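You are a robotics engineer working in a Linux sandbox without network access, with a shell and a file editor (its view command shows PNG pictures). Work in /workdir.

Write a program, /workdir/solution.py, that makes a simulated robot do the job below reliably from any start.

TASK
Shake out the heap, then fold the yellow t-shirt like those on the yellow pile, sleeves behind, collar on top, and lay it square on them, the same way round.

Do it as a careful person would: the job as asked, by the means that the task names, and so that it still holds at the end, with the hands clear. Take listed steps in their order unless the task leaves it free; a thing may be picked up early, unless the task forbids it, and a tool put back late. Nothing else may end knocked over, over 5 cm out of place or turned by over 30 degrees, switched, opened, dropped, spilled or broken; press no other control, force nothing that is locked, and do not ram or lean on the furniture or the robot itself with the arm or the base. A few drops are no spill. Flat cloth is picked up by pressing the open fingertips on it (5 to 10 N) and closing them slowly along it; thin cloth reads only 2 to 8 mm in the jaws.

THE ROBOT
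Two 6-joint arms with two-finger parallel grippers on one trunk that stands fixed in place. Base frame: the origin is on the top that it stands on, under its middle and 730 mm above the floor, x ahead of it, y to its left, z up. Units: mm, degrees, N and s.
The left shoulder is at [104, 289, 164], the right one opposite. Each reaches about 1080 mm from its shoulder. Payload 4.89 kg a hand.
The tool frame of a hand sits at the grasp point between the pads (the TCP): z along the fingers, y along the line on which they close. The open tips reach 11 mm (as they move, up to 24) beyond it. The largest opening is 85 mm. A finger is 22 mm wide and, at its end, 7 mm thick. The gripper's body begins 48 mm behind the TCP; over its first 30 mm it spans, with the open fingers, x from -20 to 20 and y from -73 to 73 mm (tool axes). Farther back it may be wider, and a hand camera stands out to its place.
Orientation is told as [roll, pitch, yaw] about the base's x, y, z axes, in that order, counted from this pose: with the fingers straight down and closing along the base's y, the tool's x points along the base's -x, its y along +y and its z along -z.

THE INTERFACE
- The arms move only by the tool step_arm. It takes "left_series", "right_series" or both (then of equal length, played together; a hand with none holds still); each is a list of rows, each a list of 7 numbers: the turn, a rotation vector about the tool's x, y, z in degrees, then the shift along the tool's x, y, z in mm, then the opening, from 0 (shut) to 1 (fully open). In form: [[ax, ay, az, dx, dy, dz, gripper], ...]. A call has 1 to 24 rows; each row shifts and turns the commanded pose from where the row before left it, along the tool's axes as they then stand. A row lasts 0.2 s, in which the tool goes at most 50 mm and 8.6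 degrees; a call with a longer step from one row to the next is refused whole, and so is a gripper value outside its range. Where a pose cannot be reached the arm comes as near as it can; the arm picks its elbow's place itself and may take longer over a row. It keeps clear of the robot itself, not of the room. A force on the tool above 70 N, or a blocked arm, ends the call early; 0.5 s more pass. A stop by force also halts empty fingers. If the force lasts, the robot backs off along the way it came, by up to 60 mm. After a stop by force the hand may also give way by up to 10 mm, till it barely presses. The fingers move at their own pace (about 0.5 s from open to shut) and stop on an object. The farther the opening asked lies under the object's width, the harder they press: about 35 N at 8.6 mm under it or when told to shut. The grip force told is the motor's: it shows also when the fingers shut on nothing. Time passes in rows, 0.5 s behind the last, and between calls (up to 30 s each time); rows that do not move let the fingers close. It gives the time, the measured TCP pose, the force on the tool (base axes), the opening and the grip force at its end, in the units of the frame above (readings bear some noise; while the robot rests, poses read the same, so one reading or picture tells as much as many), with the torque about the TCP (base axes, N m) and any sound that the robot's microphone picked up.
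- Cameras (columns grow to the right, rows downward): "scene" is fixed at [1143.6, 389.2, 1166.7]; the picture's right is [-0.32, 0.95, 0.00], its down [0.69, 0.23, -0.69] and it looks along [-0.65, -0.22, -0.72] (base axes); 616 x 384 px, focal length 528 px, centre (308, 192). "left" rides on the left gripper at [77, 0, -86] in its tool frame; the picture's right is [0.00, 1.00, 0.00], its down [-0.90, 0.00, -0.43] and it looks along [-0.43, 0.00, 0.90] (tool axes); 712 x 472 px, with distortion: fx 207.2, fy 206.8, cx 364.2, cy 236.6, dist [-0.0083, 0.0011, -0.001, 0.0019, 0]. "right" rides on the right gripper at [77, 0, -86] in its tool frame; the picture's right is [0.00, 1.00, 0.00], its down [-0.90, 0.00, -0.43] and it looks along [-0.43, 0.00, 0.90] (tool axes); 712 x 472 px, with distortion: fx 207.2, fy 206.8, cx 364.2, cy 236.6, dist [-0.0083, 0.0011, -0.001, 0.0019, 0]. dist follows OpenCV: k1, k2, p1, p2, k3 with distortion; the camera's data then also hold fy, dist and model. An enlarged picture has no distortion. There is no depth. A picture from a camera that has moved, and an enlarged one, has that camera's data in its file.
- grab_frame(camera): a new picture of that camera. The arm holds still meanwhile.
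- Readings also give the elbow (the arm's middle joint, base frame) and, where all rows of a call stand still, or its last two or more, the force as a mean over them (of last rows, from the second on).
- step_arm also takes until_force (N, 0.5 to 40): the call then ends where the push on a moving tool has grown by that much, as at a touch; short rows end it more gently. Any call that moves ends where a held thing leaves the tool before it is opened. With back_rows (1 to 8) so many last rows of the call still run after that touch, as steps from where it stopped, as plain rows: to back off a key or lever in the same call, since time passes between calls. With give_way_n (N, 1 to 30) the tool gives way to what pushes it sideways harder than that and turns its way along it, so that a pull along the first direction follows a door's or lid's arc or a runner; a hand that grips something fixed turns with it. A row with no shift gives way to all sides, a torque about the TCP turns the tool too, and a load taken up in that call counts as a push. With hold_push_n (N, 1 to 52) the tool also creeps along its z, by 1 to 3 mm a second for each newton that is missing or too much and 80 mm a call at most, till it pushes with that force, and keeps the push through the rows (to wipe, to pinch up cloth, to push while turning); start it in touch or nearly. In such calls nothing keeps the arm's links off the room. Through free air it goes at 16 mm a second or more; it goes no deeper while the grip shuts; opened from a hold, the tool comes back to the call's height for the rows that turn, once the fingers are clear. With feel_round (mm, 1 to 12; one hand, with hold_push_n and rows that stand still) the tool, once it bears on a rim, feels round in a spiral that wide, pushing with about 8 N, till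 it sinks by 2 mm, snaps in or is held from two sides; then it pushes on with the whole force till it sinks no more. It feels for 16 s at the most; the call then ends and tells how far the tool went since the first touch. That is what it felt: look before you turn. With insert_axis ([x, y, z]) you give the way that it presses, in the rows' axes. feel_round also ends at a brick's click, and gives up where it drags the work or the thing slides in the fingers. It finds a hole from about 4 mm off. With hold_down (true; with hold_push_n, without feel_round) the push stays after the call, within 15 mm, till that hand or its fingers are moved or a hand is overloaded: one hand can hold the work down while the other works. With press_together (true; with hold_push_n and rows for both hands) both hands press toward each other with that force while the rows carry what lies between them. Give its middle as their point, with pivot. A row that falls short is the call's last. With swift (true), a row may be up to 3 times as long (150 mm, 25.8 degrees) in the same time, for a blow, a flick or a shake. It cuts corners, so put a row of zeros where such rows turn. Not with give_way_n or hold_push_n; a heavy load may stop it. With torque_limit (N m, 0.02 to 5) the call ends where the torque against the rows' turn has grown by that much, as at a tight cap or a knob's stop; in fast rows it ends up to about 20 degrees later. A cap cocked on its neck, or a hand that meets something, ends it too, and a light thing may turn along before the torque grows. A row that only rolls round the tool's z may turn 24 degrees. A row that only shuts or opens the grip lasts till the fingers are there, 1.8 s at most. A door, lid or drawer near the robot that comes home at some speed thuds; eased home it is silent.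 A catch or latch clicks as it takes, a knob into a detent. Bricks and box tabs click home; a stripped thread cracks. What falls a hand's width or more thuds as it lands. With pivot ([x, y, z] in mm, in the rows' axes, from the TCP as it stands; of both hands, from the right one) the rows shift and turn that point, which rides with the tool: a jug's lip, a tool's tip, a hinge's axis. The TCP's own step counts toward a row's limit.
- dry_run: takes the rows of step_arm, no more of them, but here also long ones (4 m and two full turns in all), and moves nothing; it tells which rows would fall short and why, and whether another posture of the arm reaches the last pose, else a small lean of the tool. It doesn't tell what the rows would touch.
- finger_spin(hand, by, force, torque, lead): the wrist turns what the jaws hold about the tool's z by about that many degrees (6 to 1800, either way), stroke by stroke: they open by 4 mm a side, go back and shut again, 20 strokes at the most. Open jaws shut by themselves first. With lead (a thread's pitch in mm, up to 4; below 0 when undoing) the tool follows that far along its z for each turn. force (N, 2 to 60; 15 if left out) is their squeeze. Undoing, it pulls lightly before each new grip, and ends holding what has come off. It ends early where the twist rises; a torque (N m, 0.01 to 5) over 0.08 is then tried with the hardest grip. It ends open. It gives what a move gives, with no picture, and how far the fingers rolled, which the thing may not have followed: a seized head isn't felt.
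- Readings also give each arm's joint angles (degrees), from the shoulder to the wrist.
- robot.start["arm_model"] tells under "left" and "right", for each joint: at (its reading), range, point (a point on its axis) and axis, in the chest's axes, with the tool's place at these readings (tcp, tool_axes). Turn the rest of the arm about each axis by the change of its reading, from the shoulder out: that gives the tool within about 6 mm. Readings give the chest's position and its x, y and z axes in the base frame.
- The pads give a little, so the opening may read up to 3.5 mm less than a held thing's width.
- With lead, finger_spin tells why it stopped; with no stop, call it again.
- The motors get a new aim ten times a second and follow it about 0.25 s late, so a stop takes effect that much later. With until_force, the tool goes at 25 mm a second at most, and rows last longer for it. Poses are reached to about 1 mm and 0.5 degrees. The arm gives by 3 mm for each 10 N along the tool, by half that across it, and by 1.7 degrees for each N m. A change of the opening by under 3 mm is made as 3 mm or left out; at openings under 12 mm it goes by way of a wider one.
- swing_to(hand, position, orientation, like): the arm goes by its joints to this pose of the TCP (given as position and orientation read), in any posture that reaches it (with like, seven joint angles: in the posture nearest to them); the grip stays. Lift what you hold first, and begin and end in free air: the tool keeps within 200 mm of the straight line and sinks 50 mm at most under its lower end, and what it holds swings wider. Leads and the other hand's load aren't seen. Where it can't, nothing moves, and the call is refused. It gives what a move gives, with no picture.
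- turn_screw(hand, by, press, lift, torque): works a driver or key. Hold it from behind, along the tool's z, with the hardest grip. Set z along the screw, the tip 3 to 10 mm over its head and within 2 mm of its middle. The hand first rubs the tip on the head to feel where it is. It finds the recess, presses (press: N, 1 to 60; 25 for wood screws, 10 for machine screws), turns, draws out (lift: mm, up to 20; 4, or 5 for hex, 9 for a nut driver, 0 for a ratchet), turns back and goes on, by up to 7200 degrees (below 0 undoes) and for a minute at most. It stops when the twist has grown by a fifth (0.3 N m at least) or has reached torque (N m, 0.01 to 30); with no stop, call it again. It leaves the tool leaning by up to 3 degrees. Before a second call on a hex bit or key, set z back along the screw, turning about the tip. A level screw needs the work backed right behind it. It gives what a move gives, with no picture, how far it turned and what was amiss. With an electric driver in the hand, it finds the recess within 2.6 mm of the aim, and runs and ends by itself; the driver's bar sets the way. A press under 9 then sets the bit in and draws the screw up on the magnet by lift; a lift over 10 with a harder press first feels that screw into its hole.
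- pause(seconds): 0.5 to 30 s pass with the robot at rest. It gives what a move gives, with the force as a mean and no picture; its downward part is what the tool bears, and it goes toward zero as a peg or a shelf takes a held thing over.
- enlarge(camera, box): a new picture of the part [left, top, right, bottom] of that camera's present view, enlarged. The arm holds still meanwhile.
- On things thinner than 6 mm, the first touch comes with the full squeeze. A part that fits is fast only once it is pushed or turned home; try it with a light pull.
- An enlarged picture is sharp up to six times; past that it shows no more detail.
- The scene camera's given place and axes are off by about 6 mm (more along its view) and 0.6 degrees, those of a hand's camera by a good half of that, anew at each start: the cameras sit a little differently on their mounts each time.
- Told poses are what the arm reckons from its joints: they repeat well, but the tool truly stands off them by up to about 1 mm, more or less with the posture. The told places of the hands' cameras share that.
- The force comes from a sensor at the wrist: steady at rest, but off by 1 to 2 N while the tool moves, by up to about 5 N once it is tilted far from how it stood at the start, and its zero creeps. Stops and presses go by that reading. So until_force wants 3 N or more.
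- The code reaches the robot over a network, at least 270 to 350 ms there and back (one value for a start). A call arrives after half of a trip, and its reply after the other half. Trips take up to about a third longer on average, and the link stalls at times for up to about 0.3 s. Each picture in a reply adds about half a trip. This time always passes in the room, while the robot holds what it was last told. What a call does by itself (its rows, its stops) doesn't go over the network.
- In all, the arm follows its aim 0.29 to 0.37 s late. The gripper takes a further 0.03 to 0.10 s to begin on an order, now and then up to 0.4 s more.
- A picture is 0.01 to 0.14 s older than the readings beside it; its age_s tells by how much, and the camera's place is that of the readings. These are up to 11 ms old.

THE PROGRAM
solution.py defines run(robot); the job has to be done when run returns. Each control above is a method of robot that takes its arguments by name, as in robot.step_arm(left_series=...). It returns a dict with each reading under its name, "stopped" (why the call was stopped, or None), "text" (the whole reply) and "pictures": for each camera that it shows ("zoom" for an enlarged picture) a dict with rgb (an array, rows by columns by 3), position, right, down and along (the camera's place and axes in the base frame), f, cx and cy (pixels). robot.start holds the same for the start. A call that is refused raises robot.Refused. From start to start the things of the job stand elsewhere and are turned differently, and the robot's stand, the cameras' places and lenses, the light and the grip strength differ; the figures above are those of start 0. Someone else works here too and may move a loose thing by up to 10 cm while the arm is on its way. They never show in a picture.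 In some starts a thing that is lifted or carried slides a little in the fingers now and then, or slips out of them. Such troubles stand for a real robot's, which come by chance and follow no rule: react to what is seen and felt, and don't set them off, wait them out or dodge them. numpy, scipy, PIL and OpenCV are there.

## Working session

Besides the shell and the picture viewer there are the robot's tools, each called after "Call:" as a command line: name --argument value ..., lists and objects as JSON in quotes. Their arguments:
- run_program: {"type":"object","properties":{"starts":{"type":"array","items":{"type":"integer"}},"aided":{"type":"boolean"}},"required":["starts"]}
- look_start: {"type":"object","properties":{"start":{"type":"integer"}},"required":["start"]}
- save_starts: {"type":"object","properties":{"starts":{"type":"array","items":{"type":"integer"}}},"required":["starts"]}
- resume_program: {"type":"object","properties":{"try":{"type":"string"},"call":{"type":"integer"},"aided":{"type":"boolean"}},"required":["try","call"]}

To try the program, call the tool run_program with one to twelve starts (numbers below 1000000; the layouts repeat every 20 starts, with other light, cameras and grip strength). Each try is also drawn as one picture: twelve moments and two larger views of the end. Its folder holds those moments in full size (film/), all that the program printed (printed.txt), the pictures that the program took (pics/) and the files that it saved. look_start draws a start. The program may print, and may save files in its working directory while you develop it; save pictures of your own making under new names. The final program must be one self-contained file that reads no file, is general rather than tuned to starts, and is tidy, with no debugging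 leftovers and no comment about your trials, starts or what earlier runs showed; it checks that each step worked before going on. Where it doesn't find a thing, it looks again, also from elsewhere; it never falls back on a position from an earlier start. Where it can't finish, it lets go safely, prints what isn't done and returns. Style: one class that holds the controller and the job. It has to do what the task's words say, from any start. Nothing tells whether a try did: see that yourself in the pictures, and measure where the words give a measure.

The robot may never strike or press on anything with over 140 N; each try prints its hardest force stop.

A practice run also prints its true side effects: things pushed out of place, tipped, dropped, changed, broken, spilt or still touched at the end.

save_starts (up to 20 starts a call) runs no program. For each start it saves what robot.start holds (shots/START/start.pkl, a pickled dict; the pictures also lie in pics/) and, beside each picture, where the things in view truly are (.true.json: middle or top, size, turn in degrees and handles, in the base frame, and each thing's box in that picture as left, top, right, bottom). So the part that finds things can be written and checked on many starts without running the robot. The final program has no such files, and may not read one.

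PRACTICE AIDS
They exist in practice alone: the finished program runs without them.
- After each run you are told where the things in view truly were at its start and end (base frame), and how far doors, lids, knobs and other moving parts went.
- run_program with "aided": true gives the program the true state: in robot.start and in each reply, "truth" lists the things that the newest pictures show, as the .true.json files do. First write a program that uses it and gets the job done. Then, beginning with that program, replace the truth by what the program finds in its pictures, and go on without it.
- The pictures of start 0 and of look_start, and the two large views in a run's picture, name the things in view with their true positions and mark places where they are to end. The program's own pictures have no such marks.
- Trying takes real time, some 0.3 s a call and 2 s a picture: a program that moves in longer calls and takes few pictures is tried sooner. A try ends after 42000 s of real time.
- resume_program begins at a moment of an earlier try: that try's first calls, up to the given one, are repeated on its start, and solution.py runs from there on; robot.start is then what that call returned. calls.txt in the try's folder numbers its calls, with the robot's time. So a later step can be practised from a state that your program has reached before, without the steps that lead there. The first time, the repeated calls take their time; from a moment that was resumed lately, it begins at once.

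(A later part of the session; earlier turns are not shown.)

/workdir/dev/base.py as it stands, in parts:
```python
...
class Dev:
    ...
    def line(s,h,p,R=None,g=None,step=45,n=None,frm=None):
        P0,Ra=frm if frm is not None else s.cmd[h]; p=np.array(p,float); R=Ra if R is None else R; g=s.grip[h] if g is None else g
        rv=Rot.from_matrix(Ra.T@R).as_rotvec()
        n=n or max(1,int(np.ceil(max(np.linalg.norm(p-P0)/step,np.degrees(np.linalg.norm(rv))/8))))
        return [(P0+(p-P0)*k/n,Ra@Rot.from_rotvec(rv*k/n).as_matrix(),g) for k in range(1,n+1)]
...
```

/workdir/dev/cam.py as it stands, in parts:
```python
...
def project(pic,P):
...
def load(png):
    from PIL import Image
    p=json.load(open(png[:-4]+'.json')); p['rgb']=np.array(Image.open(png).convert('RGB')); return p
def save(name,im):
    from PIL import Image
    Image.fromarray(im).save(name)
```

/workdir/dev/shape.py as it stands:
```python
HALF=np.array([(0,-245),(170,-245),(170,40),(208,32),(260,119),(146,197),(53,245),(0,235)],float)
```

View /workdir/pics/a.png

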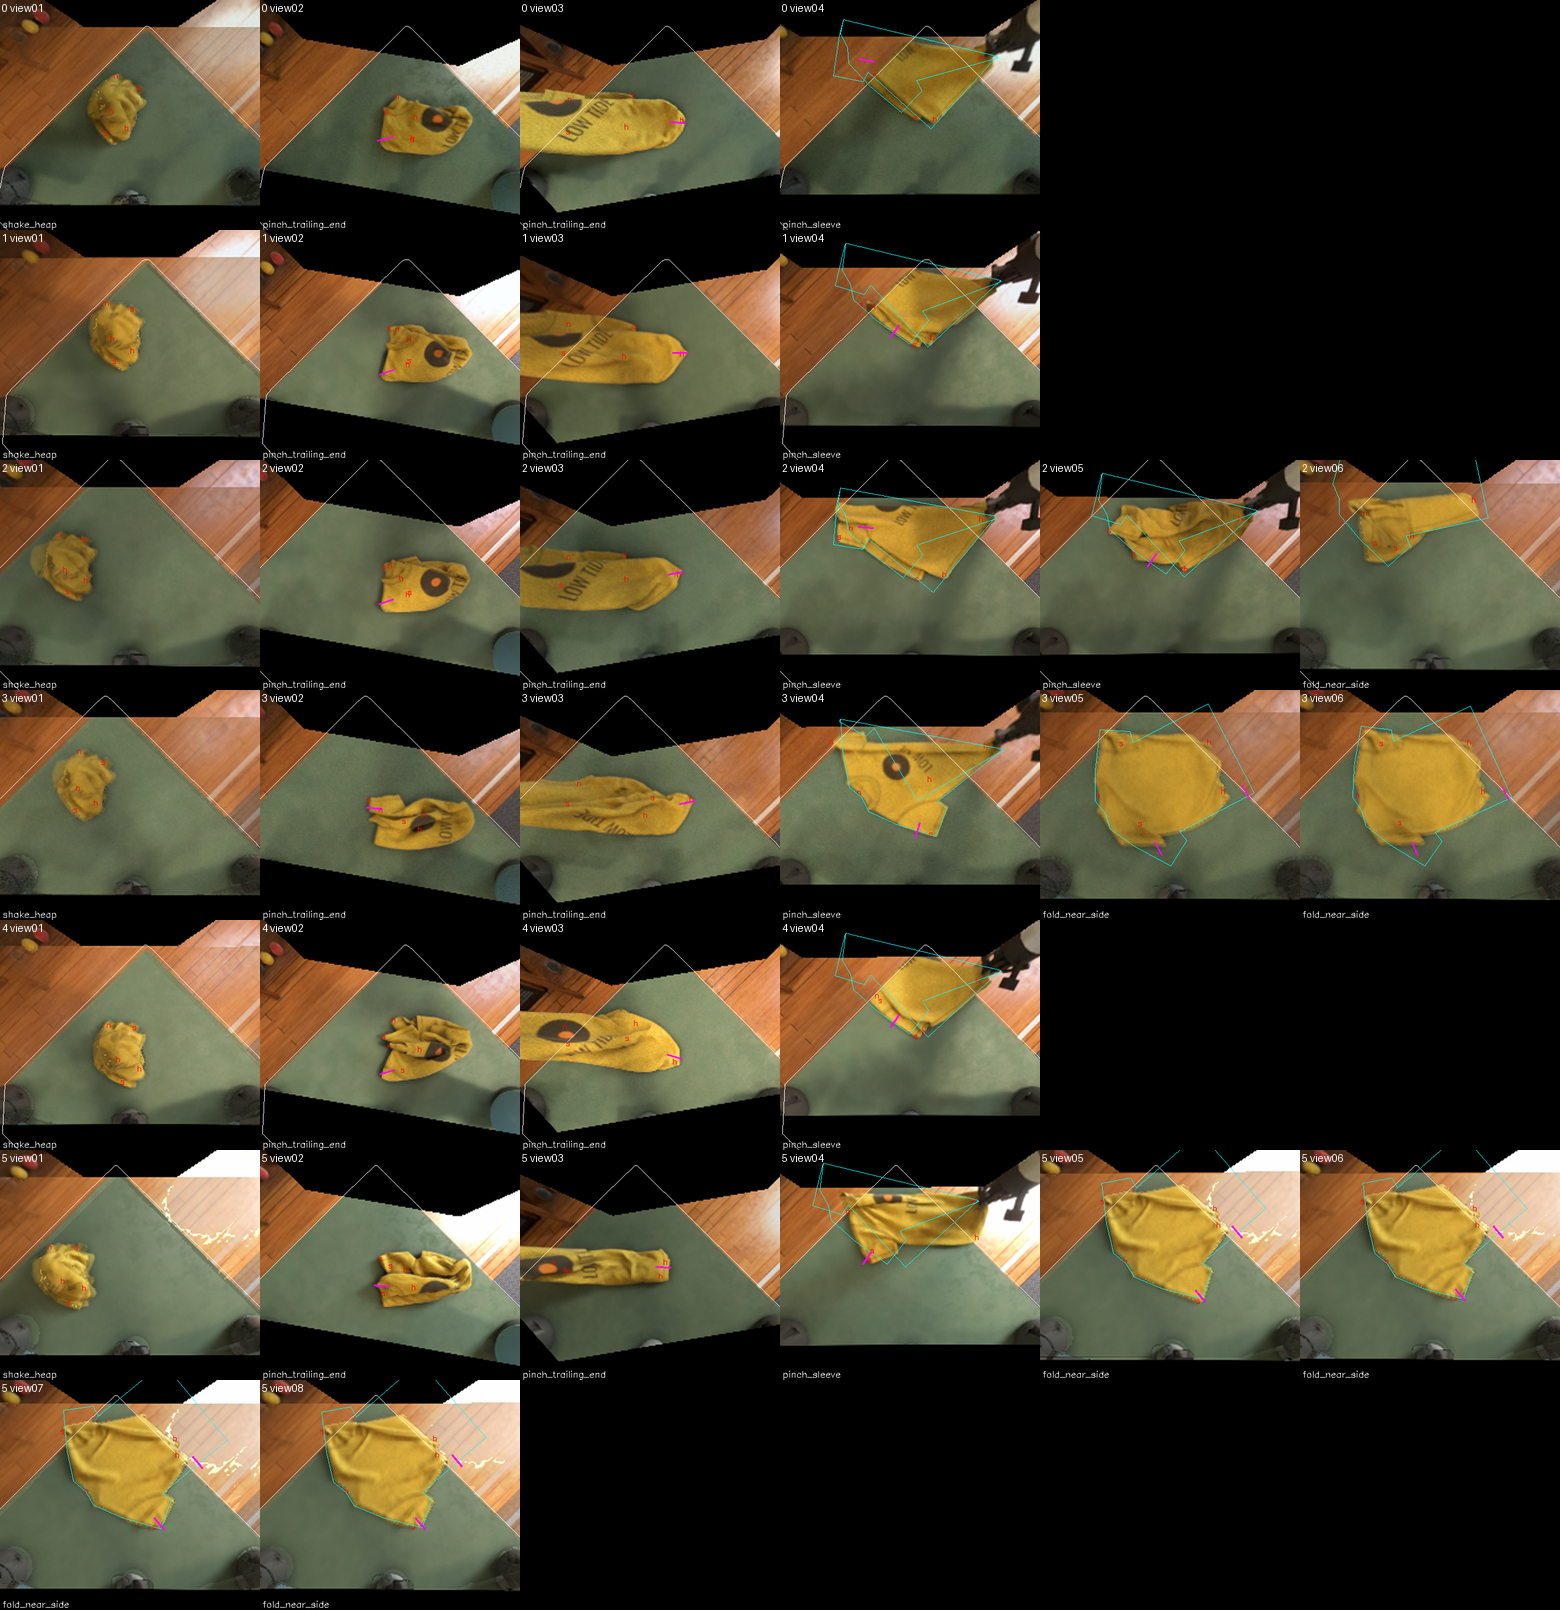

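```bash
cd /workdir; for i in 3 4 5; do echo == $i; cut -c1-190 runs/011_start$i/log.txt | tail -n +9; done; python3 - <<'E'
from PIL import Image
fs=['3/view04','3/view05','5/view04','5/view05','2/view04','0/view04']
im=Image.new('RGB',(520*3,460*2))
for i,f in enumerate(fs): im.paste(Image.open(f'/workdir/runs/011_start{f}.png').resize((520,460),Image.LANCZOS),(i%3*520,i//3*460))
im.save('/workdir/pics/a.png')
E
```

```text
== 3
layout [227,21] 80
[42|16.4] shake_heap   l[369,189,475,0] F1 g85.2/0 r[370,-190,475,0] F1 g85.2/0
    view 1 shake_heap
[50|20.1] make_room   l[430,419,330,-10] F1 g85.2/0
[110|24.9] shake_heap   r[404,151,78,45] F1 g6.8/19
[199|28.5] shake_heap   r[300,85,515,45] F3 g6.8/18
[297|32.3] shake_heap   r[280,-189,45,45] F1 g6.8/18
[352|35.5] shake_heap   r[430,-419,331,10] F0 g85.2/0 l[359,58,315,-10] F1 g85.2/0
    truth [[277,-112,2],[227,-95,29],[328,77,4],[256,-44,1],[297,36,4]] open 0.25 top 77
    view 2 pinch_trailing_end
[379|38.3] pinch_trailing_end   l[300,53,5,-8] F4 g50.3/1
[456|41.1] pinch_trailing_end PINCH  l[297,28,8,-8] F8 g4.8/33
[538|44.5] find_hem_corner   l[302,-70,616,-8] F2 g4.8/32
[620|48.0] find_hem_corner   l[299,270,232,-8] F1 g4.4/33 r[359,-158,315,10] F0 g85.2/0
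    truth [[331,-135,2],[276,19,17],[315,282,226],[335,-6,2],[383,244,36]] open 0.35 top 252
    view 3 pinch_trailing_end
[679|50.9] pinch_trailing_end   r[319,-124,5,13] F1 g50.3/0
[743|53.7] pinch_trailing_end PINCH  r[314,-100,2,13] F8 g4.1/10
[796|56.6] spread   l[369,184,397,-8] F1 g4.4/32 r[370,-183,396,13] F2 g4.1/10
[873|61.0] spread  SHORT stopped in row 2 (left hand): the force on the tool changed by as much as was asked; the c l[369,260,396,-8] F2 g4.4/33 r[370,-258,396,13] F3 g4.4/11
[938|64.4] lay_outward   l[505,252,40,-8] F2 g4.4/33 r[503,-252,41,13] F1 g4.1/10
[980|66.8] pinch_sleeve   l[369,61,385,0] F1 g85.2/0
    truth [[512,-251,48],[398,-62,1],[526,267,-2],[213,-68,10],[354,176,2]] open 0.58 top 64
    view 4 pinch_sleeve
    match (7,[503,-295],80,0.03)
[1041|70.2] pinch_sleeve   l[227,-25,4,73] F0 g50.3/0
[1086|73.0] pinch_sleeve PINCH  l[251,-32,2,73] F8 g2.4/22
[1134|76.1] spread   l[370,148,479,73] F2 g2.4/22 r[369,-150,480,13] F1 g4.1/9
[1176|79.1] spread  SHORT stopped in row 2 (right hand): the force on the tool changed by as much as was asked; the  l[369,190,478,73] F2 g2.4/22 r[370,-193,481,13] F2 g3.2/33
[1247|83.5] lay_outward   l[540,209,39,73] F1 g2.4/22 r[538,-161,39,13] F1 g3.2/33
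[1289|87.0] drop_far_side   l[369,191,475,0] F1 g85.2/0 r[369,-191,474,0] F1 g85.2/0
    truth [[523,-129,-74],[356,-177,2],[248,103,1],[519,167,30],[344,248,2]] open 0.74 top 34
    view 5 fold_near_side
    match (0,[390,12],118,0.13)
    edges {r:[377,-244] l:[184,51]} {r:[140,-189] l:[218,113]} 0.22
[1306|91.1] fold_near_side   r[355,-259,5,-62] F1 g50.3/0 l[162,40,8,-62] F1 g50.0/0
[1342|93.8] fold_near_side PINCH  r[377,-248,-3,-62] F1 g0.0/25 l[184,52,7,-62] F9 g2.0/23
[1366|96.2] fold_near_side   l[369,190,472,0] F1 g84.8/0 r[368,-192,475,0] F0 g84.8/0
    truth [[523,-128,-74],[356,-177,2],[253,106,1],[519,167,30],[344,250,2]] open 0.74 top 34
    view 6 fold_near_side
    match (0,[390,17],114,0.14)
    edges {r:[373,-245] l:[185,62]} {r:[140,-189] l:[218,113]} 0.21
[1389|101.1] fold_near_side   r[350,-254,5,-66] F1 g50.0/0 l[162,52,6,-65] F1 g50.0/0
[1417|103.7] fold_near_side PINCH SHORT stopped in row 8 (right hand): the force on the tool passed its limit at 86 N (the reading r[362,-250,0,-66] F1 g12.8/0 l[174,58,8,-66] F4 g5.3/0
[1456|106.4] fold_near_side   l[331,160,532,-90] F1 g1.5/33 r[329,-144,455,-90] F1 g0.0/26
STOPPED the cloth slipped out of the fingers
== 4
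layout [227,21] 80
[38|16.0] shake_heap   l[370,190,475,0] F0 g85.0/0 r[369,-190,475,0] F0 g85.0/0
    view 1 shake_heap
[46|19.6] make_room   l[430,419,330,-10] F0 g85.0/0
[87|23.1] shake_heap   r[240,40,78,45] F1 g5.5/14
[152|25.9] shake_heap   r[300,84,515,45] F1 g5.1/34
[223|28.9] shake_heap   r[279,-190,45,45] F1 g5.1/34
[279|32.0] shake_heap   r[429,-419,330,10] F1 g85.0/0 l[358,57,315,-10] F0 g85.0/0
    truth [[359,-9,7],[262,-96,2],[305,24,13],[192,-41,1],[271,6,33]] open 0.24 top 73
    view 2 pinch_trailing_end
[301|35.0] pinch_trailing_end   l[186,9,7,17] F1 g50.3/0
[383|37.7] pinch_trailing_end PINCH  l[193,-15,7,17] F10 g5.5/29
[469|41.1] find_hem_corner   l[300,-71,617,17] F1 g5.1/28
[539|44.4] find_hem_corner   l[300,269,233,16] F1 g5.1/28 r[358,-158,315,10] F0 g85.0/0
    truth [[350,51,2],[221,-81,2],[300,80,1],[282,281,191],[340,292,108]] open 0.32 top 264
    view 3 pinch_trailing_end
[598|47.2] pinch_trailing_end   r[238,-82,5,-15] F1 g50.3/0
[664|50.5] pinch_trailing_end PINCH  r[244,-57,2,-15] F10 g4.7/35
[724|53.3] spread   l[370,166,398,16] F1 g5.1/27 r[370,-167,396,-15] F1 g4.3/35
[802|57.4] spread  SHORT stopped in row 2 (left hand): the force on the tool changed by as much as was asked; the c l[370,235,398,16] F1 g5.1/28 r[370,-236,396,-15] F2 g4.3/35
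[876|61.4] lay_outward   l[504,228,40,17] F1 g4.7/26 r[504,-229,40,-15] F1 g4.3/35
[920|63.8] pinch_sleeve   l[370,60,386,0] F1 g85.0/0
    truth [[320,-43,21],[494,-226,59],[306,-17,4],[429,103,-180],[443,115,-85]] open 0.36 top 67
    view 4 pinch_sleeve
    match (4,[535,-289],76,0.10)
[979|67.0] pinch_sleeve   l[360,53,5,55] F1 g50.3/0
[1048|70.3] pinch_sleeve PINCH  l[380,38,3,55] F8 g3.5/14
[1092|72.5] spread   l[367,149,477,55] F1 g3.5/14 r[369,-150,478,-15] F1 g4.3/35
[1130|74.8] spread  SHORT stopped in row 1 (right hand): the force on the tool changed by as much as was asked; the  l[367,175,477,55] F2 g3.5/14 r[369,-176,479,-15] F3 g4.3/34
[1193|78.5] lay_outward   l[541,193,41,55] F1 g3.5/14 r[540,-144,40,-15] F1 g4.3/35
[1237|81.0] drop_far_side   l[369,191,475,0] F1 g85.0/0 r[370,-190,474,0] F1 g84.6/0
    truth [[764,-36,-707],[715,43,-728],[755,-90,-724],[685,-69,-729],[679,-103,-718]] open 0.17 top -658
STOPPED the shirt is not in view
== 5
layout [227,21] 80
[38|15.7] shake_heap   l[369,191,475,0] F1 g85.1/0 r[369,-190,475,0] F0 g85.1/0
    view 1 shake_heap
[45|18.6] make_room   l[430,420,330,-10] F0 g85.1/0
[88|22.4] shake_heap   r[288,228,78,45] F0 g5.9/18
[151|25.3] shake_heap   r[300,85,515,45] F2 g5.9/18
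[224|28.3] shake_heap   r[279,-191,45,45] F1 g5.9/18
[283|31.5] shake_heap   r[429,-419,330,10] F0 g84.8/0 l[358,58,315,-10] F1 g85.1/0
    truth [[295,-49,5],[234,-76,18],[332,36,4],[308,2,1],[214,29,10]] open 0.23 top 68
    view 2 pinch_trailing_end
[308|34.4] pinch_trailing_end   l[241,29,6,-6] F4 g50.8/1
[391|37.2] pinch_trailing_end PINCH  l[239,4,8,-6] F8 g5.0/20
[475|40.9] find_hem_corner   l[302,-73,616,-6] F1 g4.0/31
[557|45.0] find_hem_corner   l[301,268,233,-6] F1 g4.0/32 r[359,-159,315,10] F1 g84.8/0
    truth [[272,-32,2],[320,-47,7],[321,328,27],[297,290,9],[290,278,250]] open 0.22 top 262
    view 3 pinch_trailing_end
[618|47.9] pinch_trailing_end   r[303,-45,6,-2] F4 g50.2/0
[687|50.7] pinch_trailing_end PINCH  r[305,-20,9,-2] F9 g5.3/32
[729|52.8] spread   l[372,146,397,-7] F1 g4.0/32 r[368,-148,397,-2] F1 g5.3/32
[808|56.9] spread  SHORT stopped in row 2 (left hand): the force on the tool changed by as much as was asked; the c l[373,216,398,-7] F2 g4.0/32 r[368,-217,398,-2] F3 g5.3/32
[867|60.3] lay_outward   l[504,210,40,-6] F1 g4.0/32 r[504,-211,40,-2] F0 g5.0/32
[914|62.7] pinch_sleeve   l[370,61,384,0] F0 g85.1/0
    truth [[403,-222,-14],[522,-213,47],[361,130,1],[330,142,1],[491,214,16]] open 0.44 top 68
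    view 4 pinch_sleeve
    match (4,[535,-213],76,0.51)
[982|66.0] pinch_sleeve   l[334,146,5,55] F1 g50.5/0
[1042|68.8] pinch_sleeve PINCH  l[354,132,3,55] F10 g2.6/14
[1085|71.0] spread   l[372,148,476,55] F1 g2.6/14 r[370,-150,479,-2] F1 g5.0/32
[1155|75.2] spread  SHORT stopped in row 2 (right hand): the force on the tool changed by as much as was asked; the  l[373,219,477,55] F2 g2.6/14 r[370,-221,480,-2] F2 g5.0/32
[1213|78.8] lay_outward   l[538,239,40,55] F1 g2.6/14 r[540,-187,41,-2] F1 g5.0/32
[1241|81.4] drop_far_side   l[368,191,475,0] F1 g85.1/0 r[369,-191,475,0] F0 g85.1/0
    truth [[501,-147,-42],[443,-157,-142],[188,-91,4],[526,231,4],[324,156,2]] open 0.62 top 23
    truth [[502,-148,-41],[446,-160,-142],[188,-91,4],[526,231,3],[324,156,2]] open 0.62 top 23
    view 5 fold_near_side
    match (0,[470,-28],131,0.07)
    edges {r:[443,-209] l:[224,-85]} {r:[140,-119] l:[218,113]} 0.02
[1263|85.4] fold_near_side   r[425,-227,5,-49] F1 g50.2/0 l[205,-101,5,-49] F0 g50.5/0
[1292|88.2] fold_near_side PINCH  r[444,-211,-6,-49] F0 g0.0/24 l[224,-85,2,-49] F7 g2.6/31
[1312|90.4] fold_near_side   l[370,188,472,0] F1 g85.1/0 r[369,-192,475,0] F1 g85.1/0
    truth [[502,-147,-42],[446,-156,-143],[200,-82,2],[526,231,5],[323,152,2]] open 0.61 top 23
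    view 6 fold_near_side
    match (0,[470,-32],131,0.07)
    edges {r:[443,-213] l:[228,-85]} {r:[140,-119] l:[218,113]} 0.02
[1324|94.5] fold_near_side   r[424,-229,5,-49] F0 g50.2/0 l[208,-101,2,-49] F1 g50.2/0
[1355|97.3] fold_near_side PINCH  r[443,-213,-6,-49] F0 g0.0/25 l[228,-85,2,-49] F9 g3.3/20
[1372|99.5] fold_near_side   l[369,189,473,0] F0 g84.8/0 r[370,-192,474,0] F0 g85.1/0
    truth [[502,-147,-43],[446,-156,-143],[202,-77,5],[526,231,5],[323,152,2]] open 0.61 top 23
    view 7 fold_near_side
    match (0,[472,-31],130,0.07)
    edges {r:[440,-212] l:[232,-82]} {r:[140,-119] l:[218,113]} 0.01
[1385|103.7] fold_near_side   r[420,-228,5,-51] F0 g50.5/0 l[213,-97,1,-50] F0 g49.5/0
[1418|106.4] fold_near_side PINCH  r[440,-212,-7,-51] F0 g0.0/25 l[232,-82,2,-50] F7 g3.3/24
[1437|108.7] fold_near_side   l[370,190,472,0] F1 g85.1/0 r[370,-190,474,0] F1 g85.1/0
    truth [[502,-147,-43],[446,-156,-143],[203,-76,4],[526,231,5],[323,152,2]] open 0.61 top 23
    view 8 fold_near_side
    match (0,[474,-28],131,0.06)
    edges {r:[447,-209] l:[232,-85]} {r:[140,-119] l:[218,113]} 0.02
[1449|112.8] fold_near_side   r[428,-225,5,-49] F1 g50.5/0 l[213,-100,2,-49] F0 g50.5/0
[1480|115.6] fold_near_side PINCH  r[447,-209,-4,-49] F0 g0.0/26 l[232,-85,2,-49] F9 g2.6/23
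[1502|117.8] fold_near_side   l[370,190,471,0] F0 g85.1/0 r[368,-190,475,0] F1 g84.8/0
STOPPED the shirt would not lie flat and face down
```

View /workdir/pics/a.png

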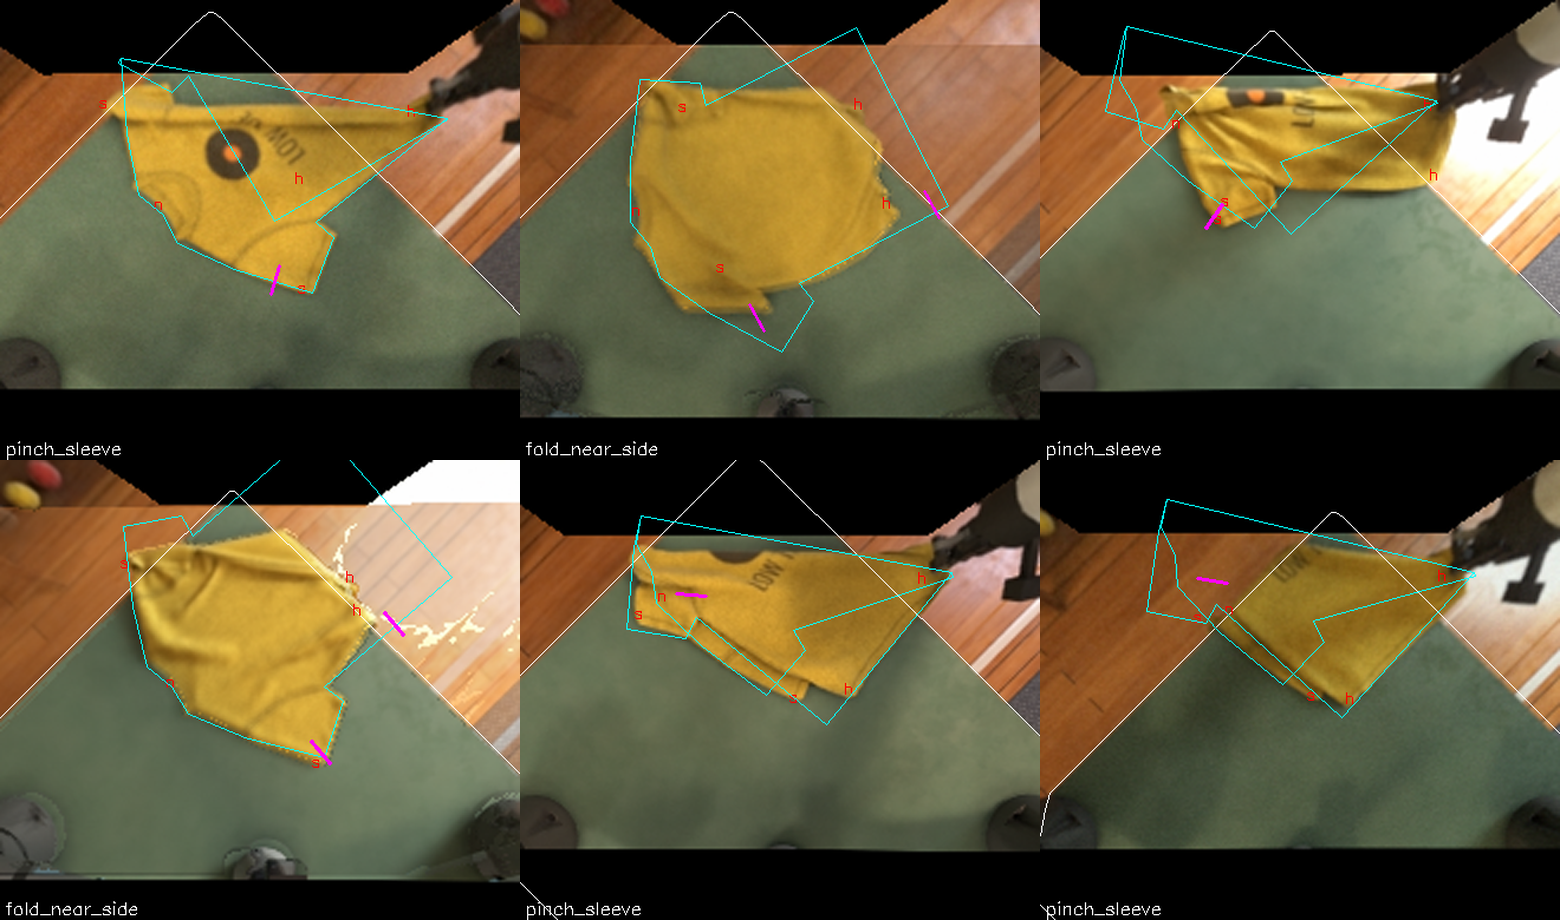

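```bash
cd /workdir; cat > /tmp/d.py <<'E'
import re,glob,numpy as np,json
R=[]
for f in glob.glob('runs/0*/log.txt')+glob.glob('runs/0*/printed.txt'):
    for l in open(f):
        m=re.search(r'truth (\[\[.*?\]\])',l)
        if m:
            a=np.array(json.loads(m.group(1)),float)
            if a.shape==(5,3): R.append(a)
R=np.array(R); print(len(R)); N='h1 h2 s1 s2 n'.split()
for i in range(5):
    for j in range(i): print(N[j],N[i],np.sort(np.linalg.norm(R[:,i]-R[:,j],axis=1))[-5:].round())
E
python3 /tmp/d.py; ls runs/011_start0/pics | head -30; grep -h -i -E "truth|corner" runs/010_start*/*.txt | cut -c1-200 | tail -12
cat > /tmp/e.py <<'E'
import sys; sys.path.insert(0,'/workdir/dev')
from cam import *
import glob,re
ims=[]
for s in range(6):
    d=f'/workdir/runs/011_start{s}'
    c=np.array(json.loads(re.search(r'pile \((\[.*?\])',open(d+'/log.txt').read()).group(1)))
    fs=[f for f in sorted(glob.glob(d+'/pics/*right.png'))]
    f=min(fs,key=lambda f:np.linalg.norm(np.array(json.load(open(f[:-4]+'.json'))['position'][:2])-c))
    p=load(f); t=np.radians(-45); u,v=np.meshgrid(np.arange(-200,200,0.8),np.arange(200,-200,-0.8))
    P=np.stack([c[0]+v*np.cos(t)+u*np.sin(t),c[1]+v*np.sin(t)-u*np.cos(t),0*u+50],-1)
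    uv=project(p,P).astype(np.float32); im=cv2.remap(p['rgb'],uv[...,0],uv[...,1],cv2.INTER_CUBIC)
    for k in range(0,500,125):
        cv2.line(im,(k,0),(k,499),(255,255,255)); cv2.line(im,(0,k),(499,k),(255,255,255))
    ims.append(im)
save('/workdir/pics/a.png',np.vstack([np.hstack(ims[:3]),np.hstack(ims[3:])]))
E
python3 /tmp/e.py
```

```text
36
h1 h2 [254. 255. 260. 261. 262.]
h1 s1 [364. 365. 368. 474. 521.]
h2 s1 [336. 338. 353. 376. 382.]
h1 s2 [382. 382. 382. 382. 382.]
h2 s2 [427. 444. 452. 459. 485.]
s1 s2 [447. 452. 459. 467. 467.]
h1 n [397. 424. 425. 446. 458.]
h2 n [413. 425. 427. 429. 444.]
s1 n [259. 264. 282. 282. 282.]
s2 n [218. 218. 241. 257. 282.]
000_left.json
000_left.png
000_right.json
000_right.png
000_scene.json
000_scene.png
002_left.json
002_left.png
003_right.json
003_right.png
006_left.json
006_left.png
007_right.json
007_right.png
009_right.json
009_right.png
014_left.json
014_left.png
015_right.json
015_right.png
024_left.json
024_left.png
031_right.json
031_right.png
041_left.json
041_left.png
   truth [[404, -82, 178], [376, -246, 417], [421, -26, 206], [400, 252, 342]] [406, 214, 352] 23
   truth [[305, -84, 12], [467, -240, 89], [353, -28, 1], [472, 244, 11]] [479, 211, 21] 31
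   truth [[305, -84, 12], [467, -240, 89], [353, -28, 1], [472, 244, 11]] [479, 211, 21] 31
   truth [[305, -84, 12], [467, -240, 89], [353, -28, 1], [472, 244, 11]] [479, 211, 21] 31
   truth [[232, 159, 2], [257, 233, 1], [371, 186, 1], [185, 213, 3]] [373, 275, 2] 17
   truth [[310, -60, 12], [267, -85, 25], [327, 75, 5], [326, -22, 1]] [224, 26, 2] 23
   truth [[380, -115, 137], [272, -127, 307], [301, -95, 632], [289, -105, 184]] [341, -29, 444] 10
   truth [[377, -80, 2], [275, 40, 7], [287, 276, 237], [278, -69, 3]] [309, 188, 14] 30
   truth [[375, -267, 414], [411, -53, 246], [366, 291, 420], [361, -105, 122]] [396, 156, 212] 14
   truth [[467, -259, 86], [381, -54, 2], [458, 285, 90], [211, -93, 6]] [322, 165, 2] 53
   truth [[467, -259, 86], [381, -54, 2], [458, 285, 90], [211, -93, 6]] [322, 165, 2] 53
   truth [[467, -259, 86], [381, -54, 2], [458, 285, 90], [211, -93, 6]] [322, 165, 2] 53
```

View /workdir/pics/a.png

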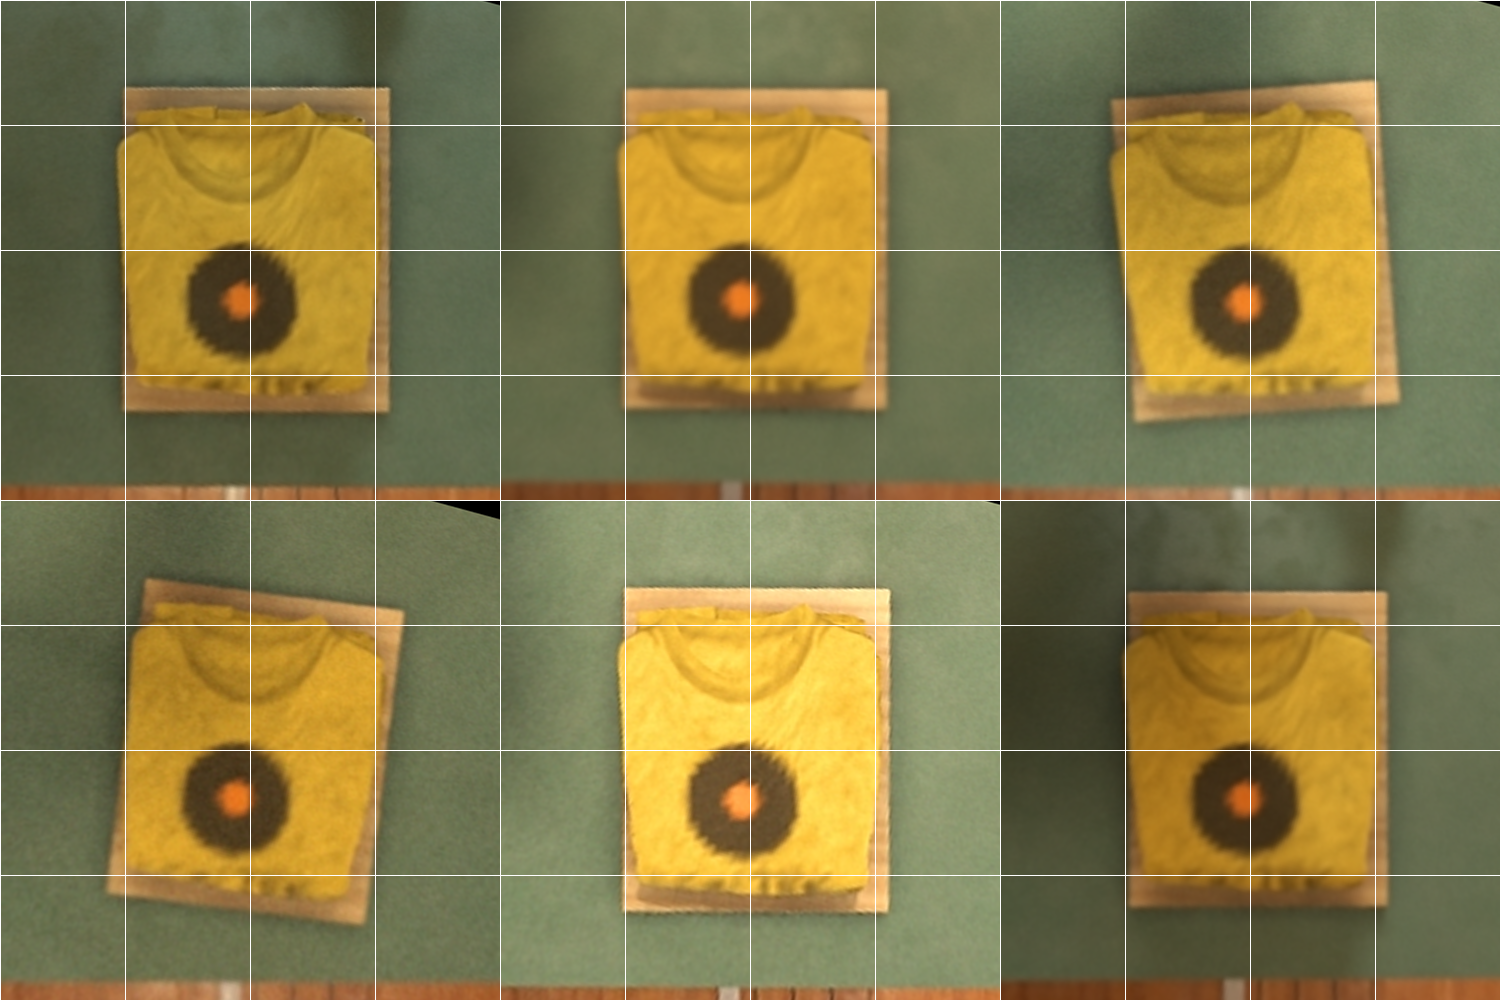

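```bash
cd /workdir; cat dev/fake.py
```

```text
# a crude stand-in (one-layer cloth, no self collision) to catch plain mistakes before spending simulator time
import sys,pickle,json,os,runpy,time,numpy as np,cv2
sys.path.insert(0,'/workdir/dev')
from scipy.spatial.transform import Rotation as Rot
from scipy.sparse import coo_matrix
from scipy.sparse.csgraph import dijkstra
from cam import project
R0=np.diag([-1.,1,-1])
HALF=np.array([(0,-240),(170,-240),(170,70),(215,40),(265,140),(165,222),(60,240),(0,225)],float)
exec(open('/workdir/dev/shape.py').read()) if os.path.exists('/workdir/dev/shape.py') else None
def reach(gap): return 11+57*(np.sqrt(1-(gap/114-0.1045)**2)-0.766)
def rot2(a): c,s=np.cos(np.radians(a)),np.sin(np.radians(a)); return np.array([[c,-s],[s,c]])
class Fake:
    class Refused(Exception): pass
    def __init__(s,n,aided=True):
        s.rng=np.random.default_rng(n); n%=20; s.aided=aided
        st=pickle.load(open(f'/workdir/shots/{n}/start.pkl','rb')); t=json.load(open(f'/workdir/shots/{n}/pics/000_scene.true.json'))['things'][0]
        s.cams={k:dict(v) for k,v in st['pictures'].items()}; s.s={k:v for k,v in st.items() if k!='pictures'}
        s.pose={h:(np.array(st[h+'_position'],float),R0.copy()) for h in('left','right')}; s.gap={h:85. for h in s.pose}; s.held={}; s.t=0.; s.k=0; s.cand={}
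        corner,ang={0:((610,-55),45),1:((600,-50),45),2:((690,-10),45),3:((680,-10),45),4:((610,-50),45),5:((640,40),45),7:((580,10),-45),9:((640,-30),-45),10:((570,0),45),12:((690,-20),45),14:((590,0),45),17:((610,-10),45),18:((680,15),45),8:((690,0),45),11:((680,0),45)}.get(n,((610,-45),45))
        s.A=rot2(ang); s.c=np.array(corner,float); s.sg=1 if ang>0 else -1
        s.pile=s.c+s.A@([-927,585] if ang>0 else [-927,-215]); s.pileyaw=ang-90+s.rng.uniform(-6,6)
        poly=np.vstack([HALF,(HALF*[-1,1])[-2:0:-1]]).astype(np.float32); g=22.
        I,J=np.meshgrid(np.arange(-14,15),np.arange(-13,14),indexing='ij'); U=np.stack([I*g,J*g],-1)
        d=np.array([[cv2.pointPolygonTest(poly,tuple(map(float,u)),True) for u in r] for r in U]); ok=d>-13
        idx=np.where(ok,np.cumsum(ok).reshape(ok.shape)-1,-1); s.U=U[ok].copy(); I,J=I[ok],J[ok]
        dense=np.vstack([np.linspace(poly[i],poly[(i+1)%len(poly)],80) for i in range(len(poly))])
        for i in np.where(d[ok]<9)[0]: s.U[i]=dense[np.linalg.norm(dense-s.U[i],axis=1).argmin()]
        s.key=[int(np.linalg.norm(s.U-k,axis=1).argmin()) for k in (HALF[1],HALF[1]*[-1,1],HALF[4],HALF[4]*[-1,1],HALF[-1])]
        P=np.pad(idx,2,constant_values=-1); sh=lambda a,b:P[2+a:P.shape[0]-2+a,2+b:P.shape[1]-2+b][ok]; me=np.arange(len(s.U)); s.groups=[]
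        for a,b,k in((1,0,1),(0,1,1),(1,1,.6),(1,-1,.6),(2,0,.05),(0,2,.05)):
            o=sh(a,b); col=((I if a else J)//max(abs(a),abs(b)))%2
            for c in(0,1):
                m=(o>=0)&(col==c); s.groups.append((me[m],o[m],np.linalg.norm(s.U[me[m]]-s.U[o[m]],axis=1),k))
        T=np.vstack([np.stack([me,sh(1,0),sh(1,1)],1),np.stack([me,sh(1,1),sh(0,1)],1)]); s.T=T[(T>=0).all(1)]
        e=[np.concatenate([g[i] for g in s.groups[:8]]) for i in range(3)]; s.geo=dijkstra(coo_matrix((e[2]+1e-6,(e[0],e[1])),shape=(len(me),)*2),directed=False)
        s.geo=np.minimum(s.geo,np.linalg.norm(s.U[:,None]-s.U[None],axis=2)*1.02)
        r=np.linalg.norm(s.U,axis=1); th=np.arctan2(s.U[:,1],s.U[:,0])+s.rng.uniform(0,6); rr=r*(0.33+0.12*np.sin(5*th+r/60))
        s.X=np.stack([t['centre'][0]+rr*np.cos(th),t['centre'][1]+rr*np.sin(th),np.maximum(2,125-r*0.6)],1); s.V=np.zeros_like(s.X); s.awake=False; s.stamp=-r/1000
        if os.environ.get('FLAT'):
            sd=-1 if n in(7,9) else 1; a=sd*90+s.rng.uniform(-8,8); u=s.U*[(-1 if os.environ['FLAT']=='down' else 1),1]; s.X=np.c_[u@rot2(a-90).T+[370,sd*30],np.full(len(u),2.)]
        s.start=s.reply(list(s.cams))
    def floor(s,X):
        l=(X[:,:2]-s.c)@s.A; on=(l[:,0]<0)&(l[:,0]>-1280)&(l[:,1]*s.sg>0)&(l[:,1]*s.sg<800); z=np.where(on&(X[:,2]>-25),2.,-728.)
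        l=(X[:,:2]-s.pile)@rot2(s.pileyaw); return np.where((abs(l[:,0])<122)&(abs(l[:,1])<107)&(X[:,2]>30),52.,z)
    def advance(s,new,T=0.2):
        n=int(T/0.004); old=dict(s.pose); s.pose=dict(old,**new); s.t+=T
        if not s.awake: return
        X,V,dt=s.X,s.V,0.004; w=np.ones(len(X))
        for h,(i,_) in s.held.items(): w[i]=0
        G=[(a,b,L,(k*w[a]/np.maximum(w[a]+w[b],1e-9))[:,None],(k*w[b]/np.maximum(w[a]+w[b],1e-9))[:,None]) for a,b,L,k in s.groups]
        for k in range(1,n+1):
            X0=X.copy(); V[:,2]-=9810*dt; V*=0.975; X=X+V*dt; fl=s.floor(X0)
            for h,(i,loc) in s.held.items():
                X[i]=(old[h][0]+loc@old[h][1].T)*(1-k/n)+(s.pose[h][0]+loc@s.pose[h][1].T)*k/n
                d=X-X[i[0]]; r=np.linalg.norm(d,axis=1)+1e-9; X=X-d*(w*np.maximum(0,r-s.geo[i[0]]-6)/r)[:,None]
            for a,b,L,wa,wb in G:
                d=X[b]-X[a]; r=np.sqrt((d*d).sum(1))+1e-9; d*=(1-L/r)[:,None]; X[a]+=wa*d; X[b]-=wb*d
            pen=np.maximum(fl-X[:,2],0)*w; X[:,2]+=pen; d=(X-X0)[:,:2]; r=np.linalg.norm(d,axis=1)+1e-9; X[:,:2]-=d*np.minimum(1,1.5*pen/r)[:,None]
            V=(X-X0)/dt
        s.stamp=np.where(X[:,2]>fl+14,s.t+X[:,2]/1e4,s.stamp); s.X,s.V=X,V
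        if not s.held and abs(V).max()<25: s.awake=False
    def grip(s,h,g):
        p,R=s.pose[h]; loc=(s.X-p)@R
        if g<s.gap[h]-1 and h not in s.held:
            m=np.where((abs(loc[:,0])<17)&(abs(loc[:,1])<s.gap[h]/2+6)&(loc[:,2]>-30)&(loc[:,2]<reach(g)+6))[0]; s.cand[h]=np.union1d(s.cand.get(h,[]),m).astype(int)
            if g<8:
                m=s.cand.pop(h)
                if len(m): m=m[np.argsort(abs(loc[m,1]))]; l=loc[m]*[1,0.1,0]; l[:,2]=np.minimum(22,8+abs(loc[m,1])*0.5); s.held[h]=(m,l); s.awake=True
        if g>s.gap[h]+1: s.cand.pop(h,None)
        if g>12 and h in s.held: del s.held[h]
        s.gap[h]=g
    def step_arm(s,left_series=None,right_series=None,**k):
        ser={h:r for h,r in(('left',left_series),('right',right_series)) if r}; lim=3 if k.get('swift') else 1; n=len(next(iter(ser.values()))); stopped=None
        assert n<=24 and all(len(r)==n for r in ser.values())
        for i in range(n):
            new={}
            for h,rs in ser.items():
                r=rs[i]; assert np.linalg.norm(r[3:6])<=50*lim and np.linalg.norm(r[:3])<=8.6*lim and 0<=r[6]<=1,r
                p,R=s.pose[h]; p=p+R@r[3:6]; R=R@Rot.from_rotvec(r[:3],degrees=True).as_matrix(); tip=p+R[:,2]*reach(r[6]*85); fl=s.floor(np.array([[tip[0],tip[1],100]]))[0]
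                if k.get('hold_push_n'): p=p+R[:,2]*np.clip((tip[2]-fl)/-R[2,2],-20,4)
                elif k.get('until_force') and tip[2]<fl: p=p+[0,0,fl-tip[2]]; stopped='touch: the force on the tool changed by as much as was asked'
                elif tip[2]<fl-6: print('FAKE: rammed',h,tip.round())
                new[h]=(p,R)
            s.advance(new)
            for h,rs in ser.items(): s.grip(h,rs[i][6]*85)
            if stopped: break
        s.advance({},0.4); s.t+=0.5; return s.reply([],stopped)
    def dry_run(s,**k): s.t+=0.35; return s.reply([])
    def pause(s,seconds): s.advance({},seconds); return s.reply([])
    def grab_frame(s,camera): s.t+=0.45; return s.reply([camera])
    def reply(s,cams,stopped=None):
        r=dict(s.s); r.update(t=round(s.t,1),stopped=stopped,text='',pictures={c:s.render(c) for c in cams})
        for h,(p,R) in s.pose.items():
            r[h+'_position']=p.round(1).tolist(); r[h+'_orientation']=Rot.from_matrix(R@R0.T).as_euler('xyz',degrees=True).tolist(); r[h+'_finger_gap']=4. if h in s.held else round(s.gap[h],1); r[h+'_contact_force']=[0,0,0.]
        if s.aided: r['truth']=[dict(name='yellow band t-shirt',centre=s.X.mean(0).round().tolist(),own_corners=s.X[s.key[:4]].round().tolist(),neck=s.X[s.key[4]].round().tolist(),lies_open=0,top_z=s.X[:,2].max())]
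        return r
    def render(s,c):
        p=dict(s.cams[c]); H,W=p['rgb'].shape[:2]
        if c!='scene':
            P,R=s.pose[c]; p.update(position=P+R@[77,0,-86.],right=R@[0,1.,0],down=R@[-.9024,0,-.431],along=R@[-.431,0,.9024],dist=np.zeros(5))
        u,v=np.meshgrid(np.arange(W),np.arange(H)); D=p['along']+((u-p['cx'])/p['f'])[...,None]*p['right']+((v-p['cy'])/p.get('fy',p['f']))[...,None]*p['down']
        hit=lambda z:(p['position'][:2]+D[...,:2]*((z-p['position'][2])/np.minimum(D[...,2:],-1e-6)))
        im=np.zeros((H,W,3),np.uint8); im[:]=(180,108,58); l=(hit(0)-s.c)@s.A
        im[(l[...,0]<0)&(l[...,0]>-1280)&(l[...,1]*s.sg>0)&(l[...,1]*s.sg<800)]=(98,116,86); im[np.linalg.norm(hit(0),axis=-1)<48]=(110,110,110)
        l=(hit(9)-s.pile)@rot2(s.pileyaw); im[(abs(l[...,0])<140)&(abs(l[...,1])<115)]=(175,140,90)
        for z in(15,32,50): l=(hit(z)-s.pile)@rot2(s.pileyaw); im[(abs(l[...,0])<122)&(abs(l[...,1])<107)]=(120+z,95+z,35)
        r=np.hypot(l[...,0]+40,l[...,1]); im[r<46]=(58,48,36); im[r<14]=(200,100,35)
        uv=project(p,s.X); Z=s.X[:,2]+np.argsort(np.argsort(s.stamp))/len(s.X)*8; Q=np.c_[s.X[:,:2],Z][s.T]; N=np.cross(Q[:,1]-Q[:,0],Q[:,2]-Q[:,0]); N/=np.linalg.norm(N,axis=1)[:,None]+1e-9
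        to=p['position']-Q.mean(1); front=(N*to).sum(1)>0; m=s.U[s.T].mean(1); r=np.hypot(m[:,0],m[:,1]-78)
        for i in np.argsort(Q[:,:,2].mean(1)):
            q=uv[s.T[i]]
            if abs(q).max()<3000: cv2.fillConvexPoly(im,(q*16).astype(np.int32),tuple((np.array((200,100,35) if front[i] and r[i]<14 else (58,48,36) if front[i] and r[i]<46 else (190,150,45))*(0.7+0.3*abs(N[i,2]))).tolist()),shift=4)
        if c!='scene':
            o=(85-s.gap[c])*0.85
            for sg in(1,-1): cv2.fillPoly(im,[np.array([(364+sg*x,y) for x,y in((76-o,274),(95-o,274),(140-o,335),(200-o/2,340),(340,472),(0,472),(0,395),(100-o,395),(105-o,365))],np.int32)],(35,33,30))
        p['rgb']=np.clip(im+s.rng.normal(0,2,im.shape),0,255).astype(np.uint8); s.k+=1; cv2.imwrite(f'f{s.k:03d}_{c}.png',p['rgb'][...,::-1]); return p
if __name__=='__main__':
    for n in sys.argv[1:]:
        d=f'/tmp/fake/{n}'; os.system(f'rm -rf {d}; mkdir -p {d}'); os.chdir(d); t0=time.time(); f=Fake(int(n))
        runpy.run_path(os.environ.get('PROG','/workdir/solution.py'))['run'](f); t=open('log.txt').read().splitlines() if os.path.exists('log.txt') else []
        l=(f.X[:,:2]-f.pile)@rot2(f.pileyaw)
        print(n,f'sim {f.t:.0f}s real {time.time()-t0:.0f}s box',l.min(0).round(),l.max(0).round(),[x.strip() for x in t if x.startswith('   path') or 'CRASH' in x or 'STOPPED' in x])
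```

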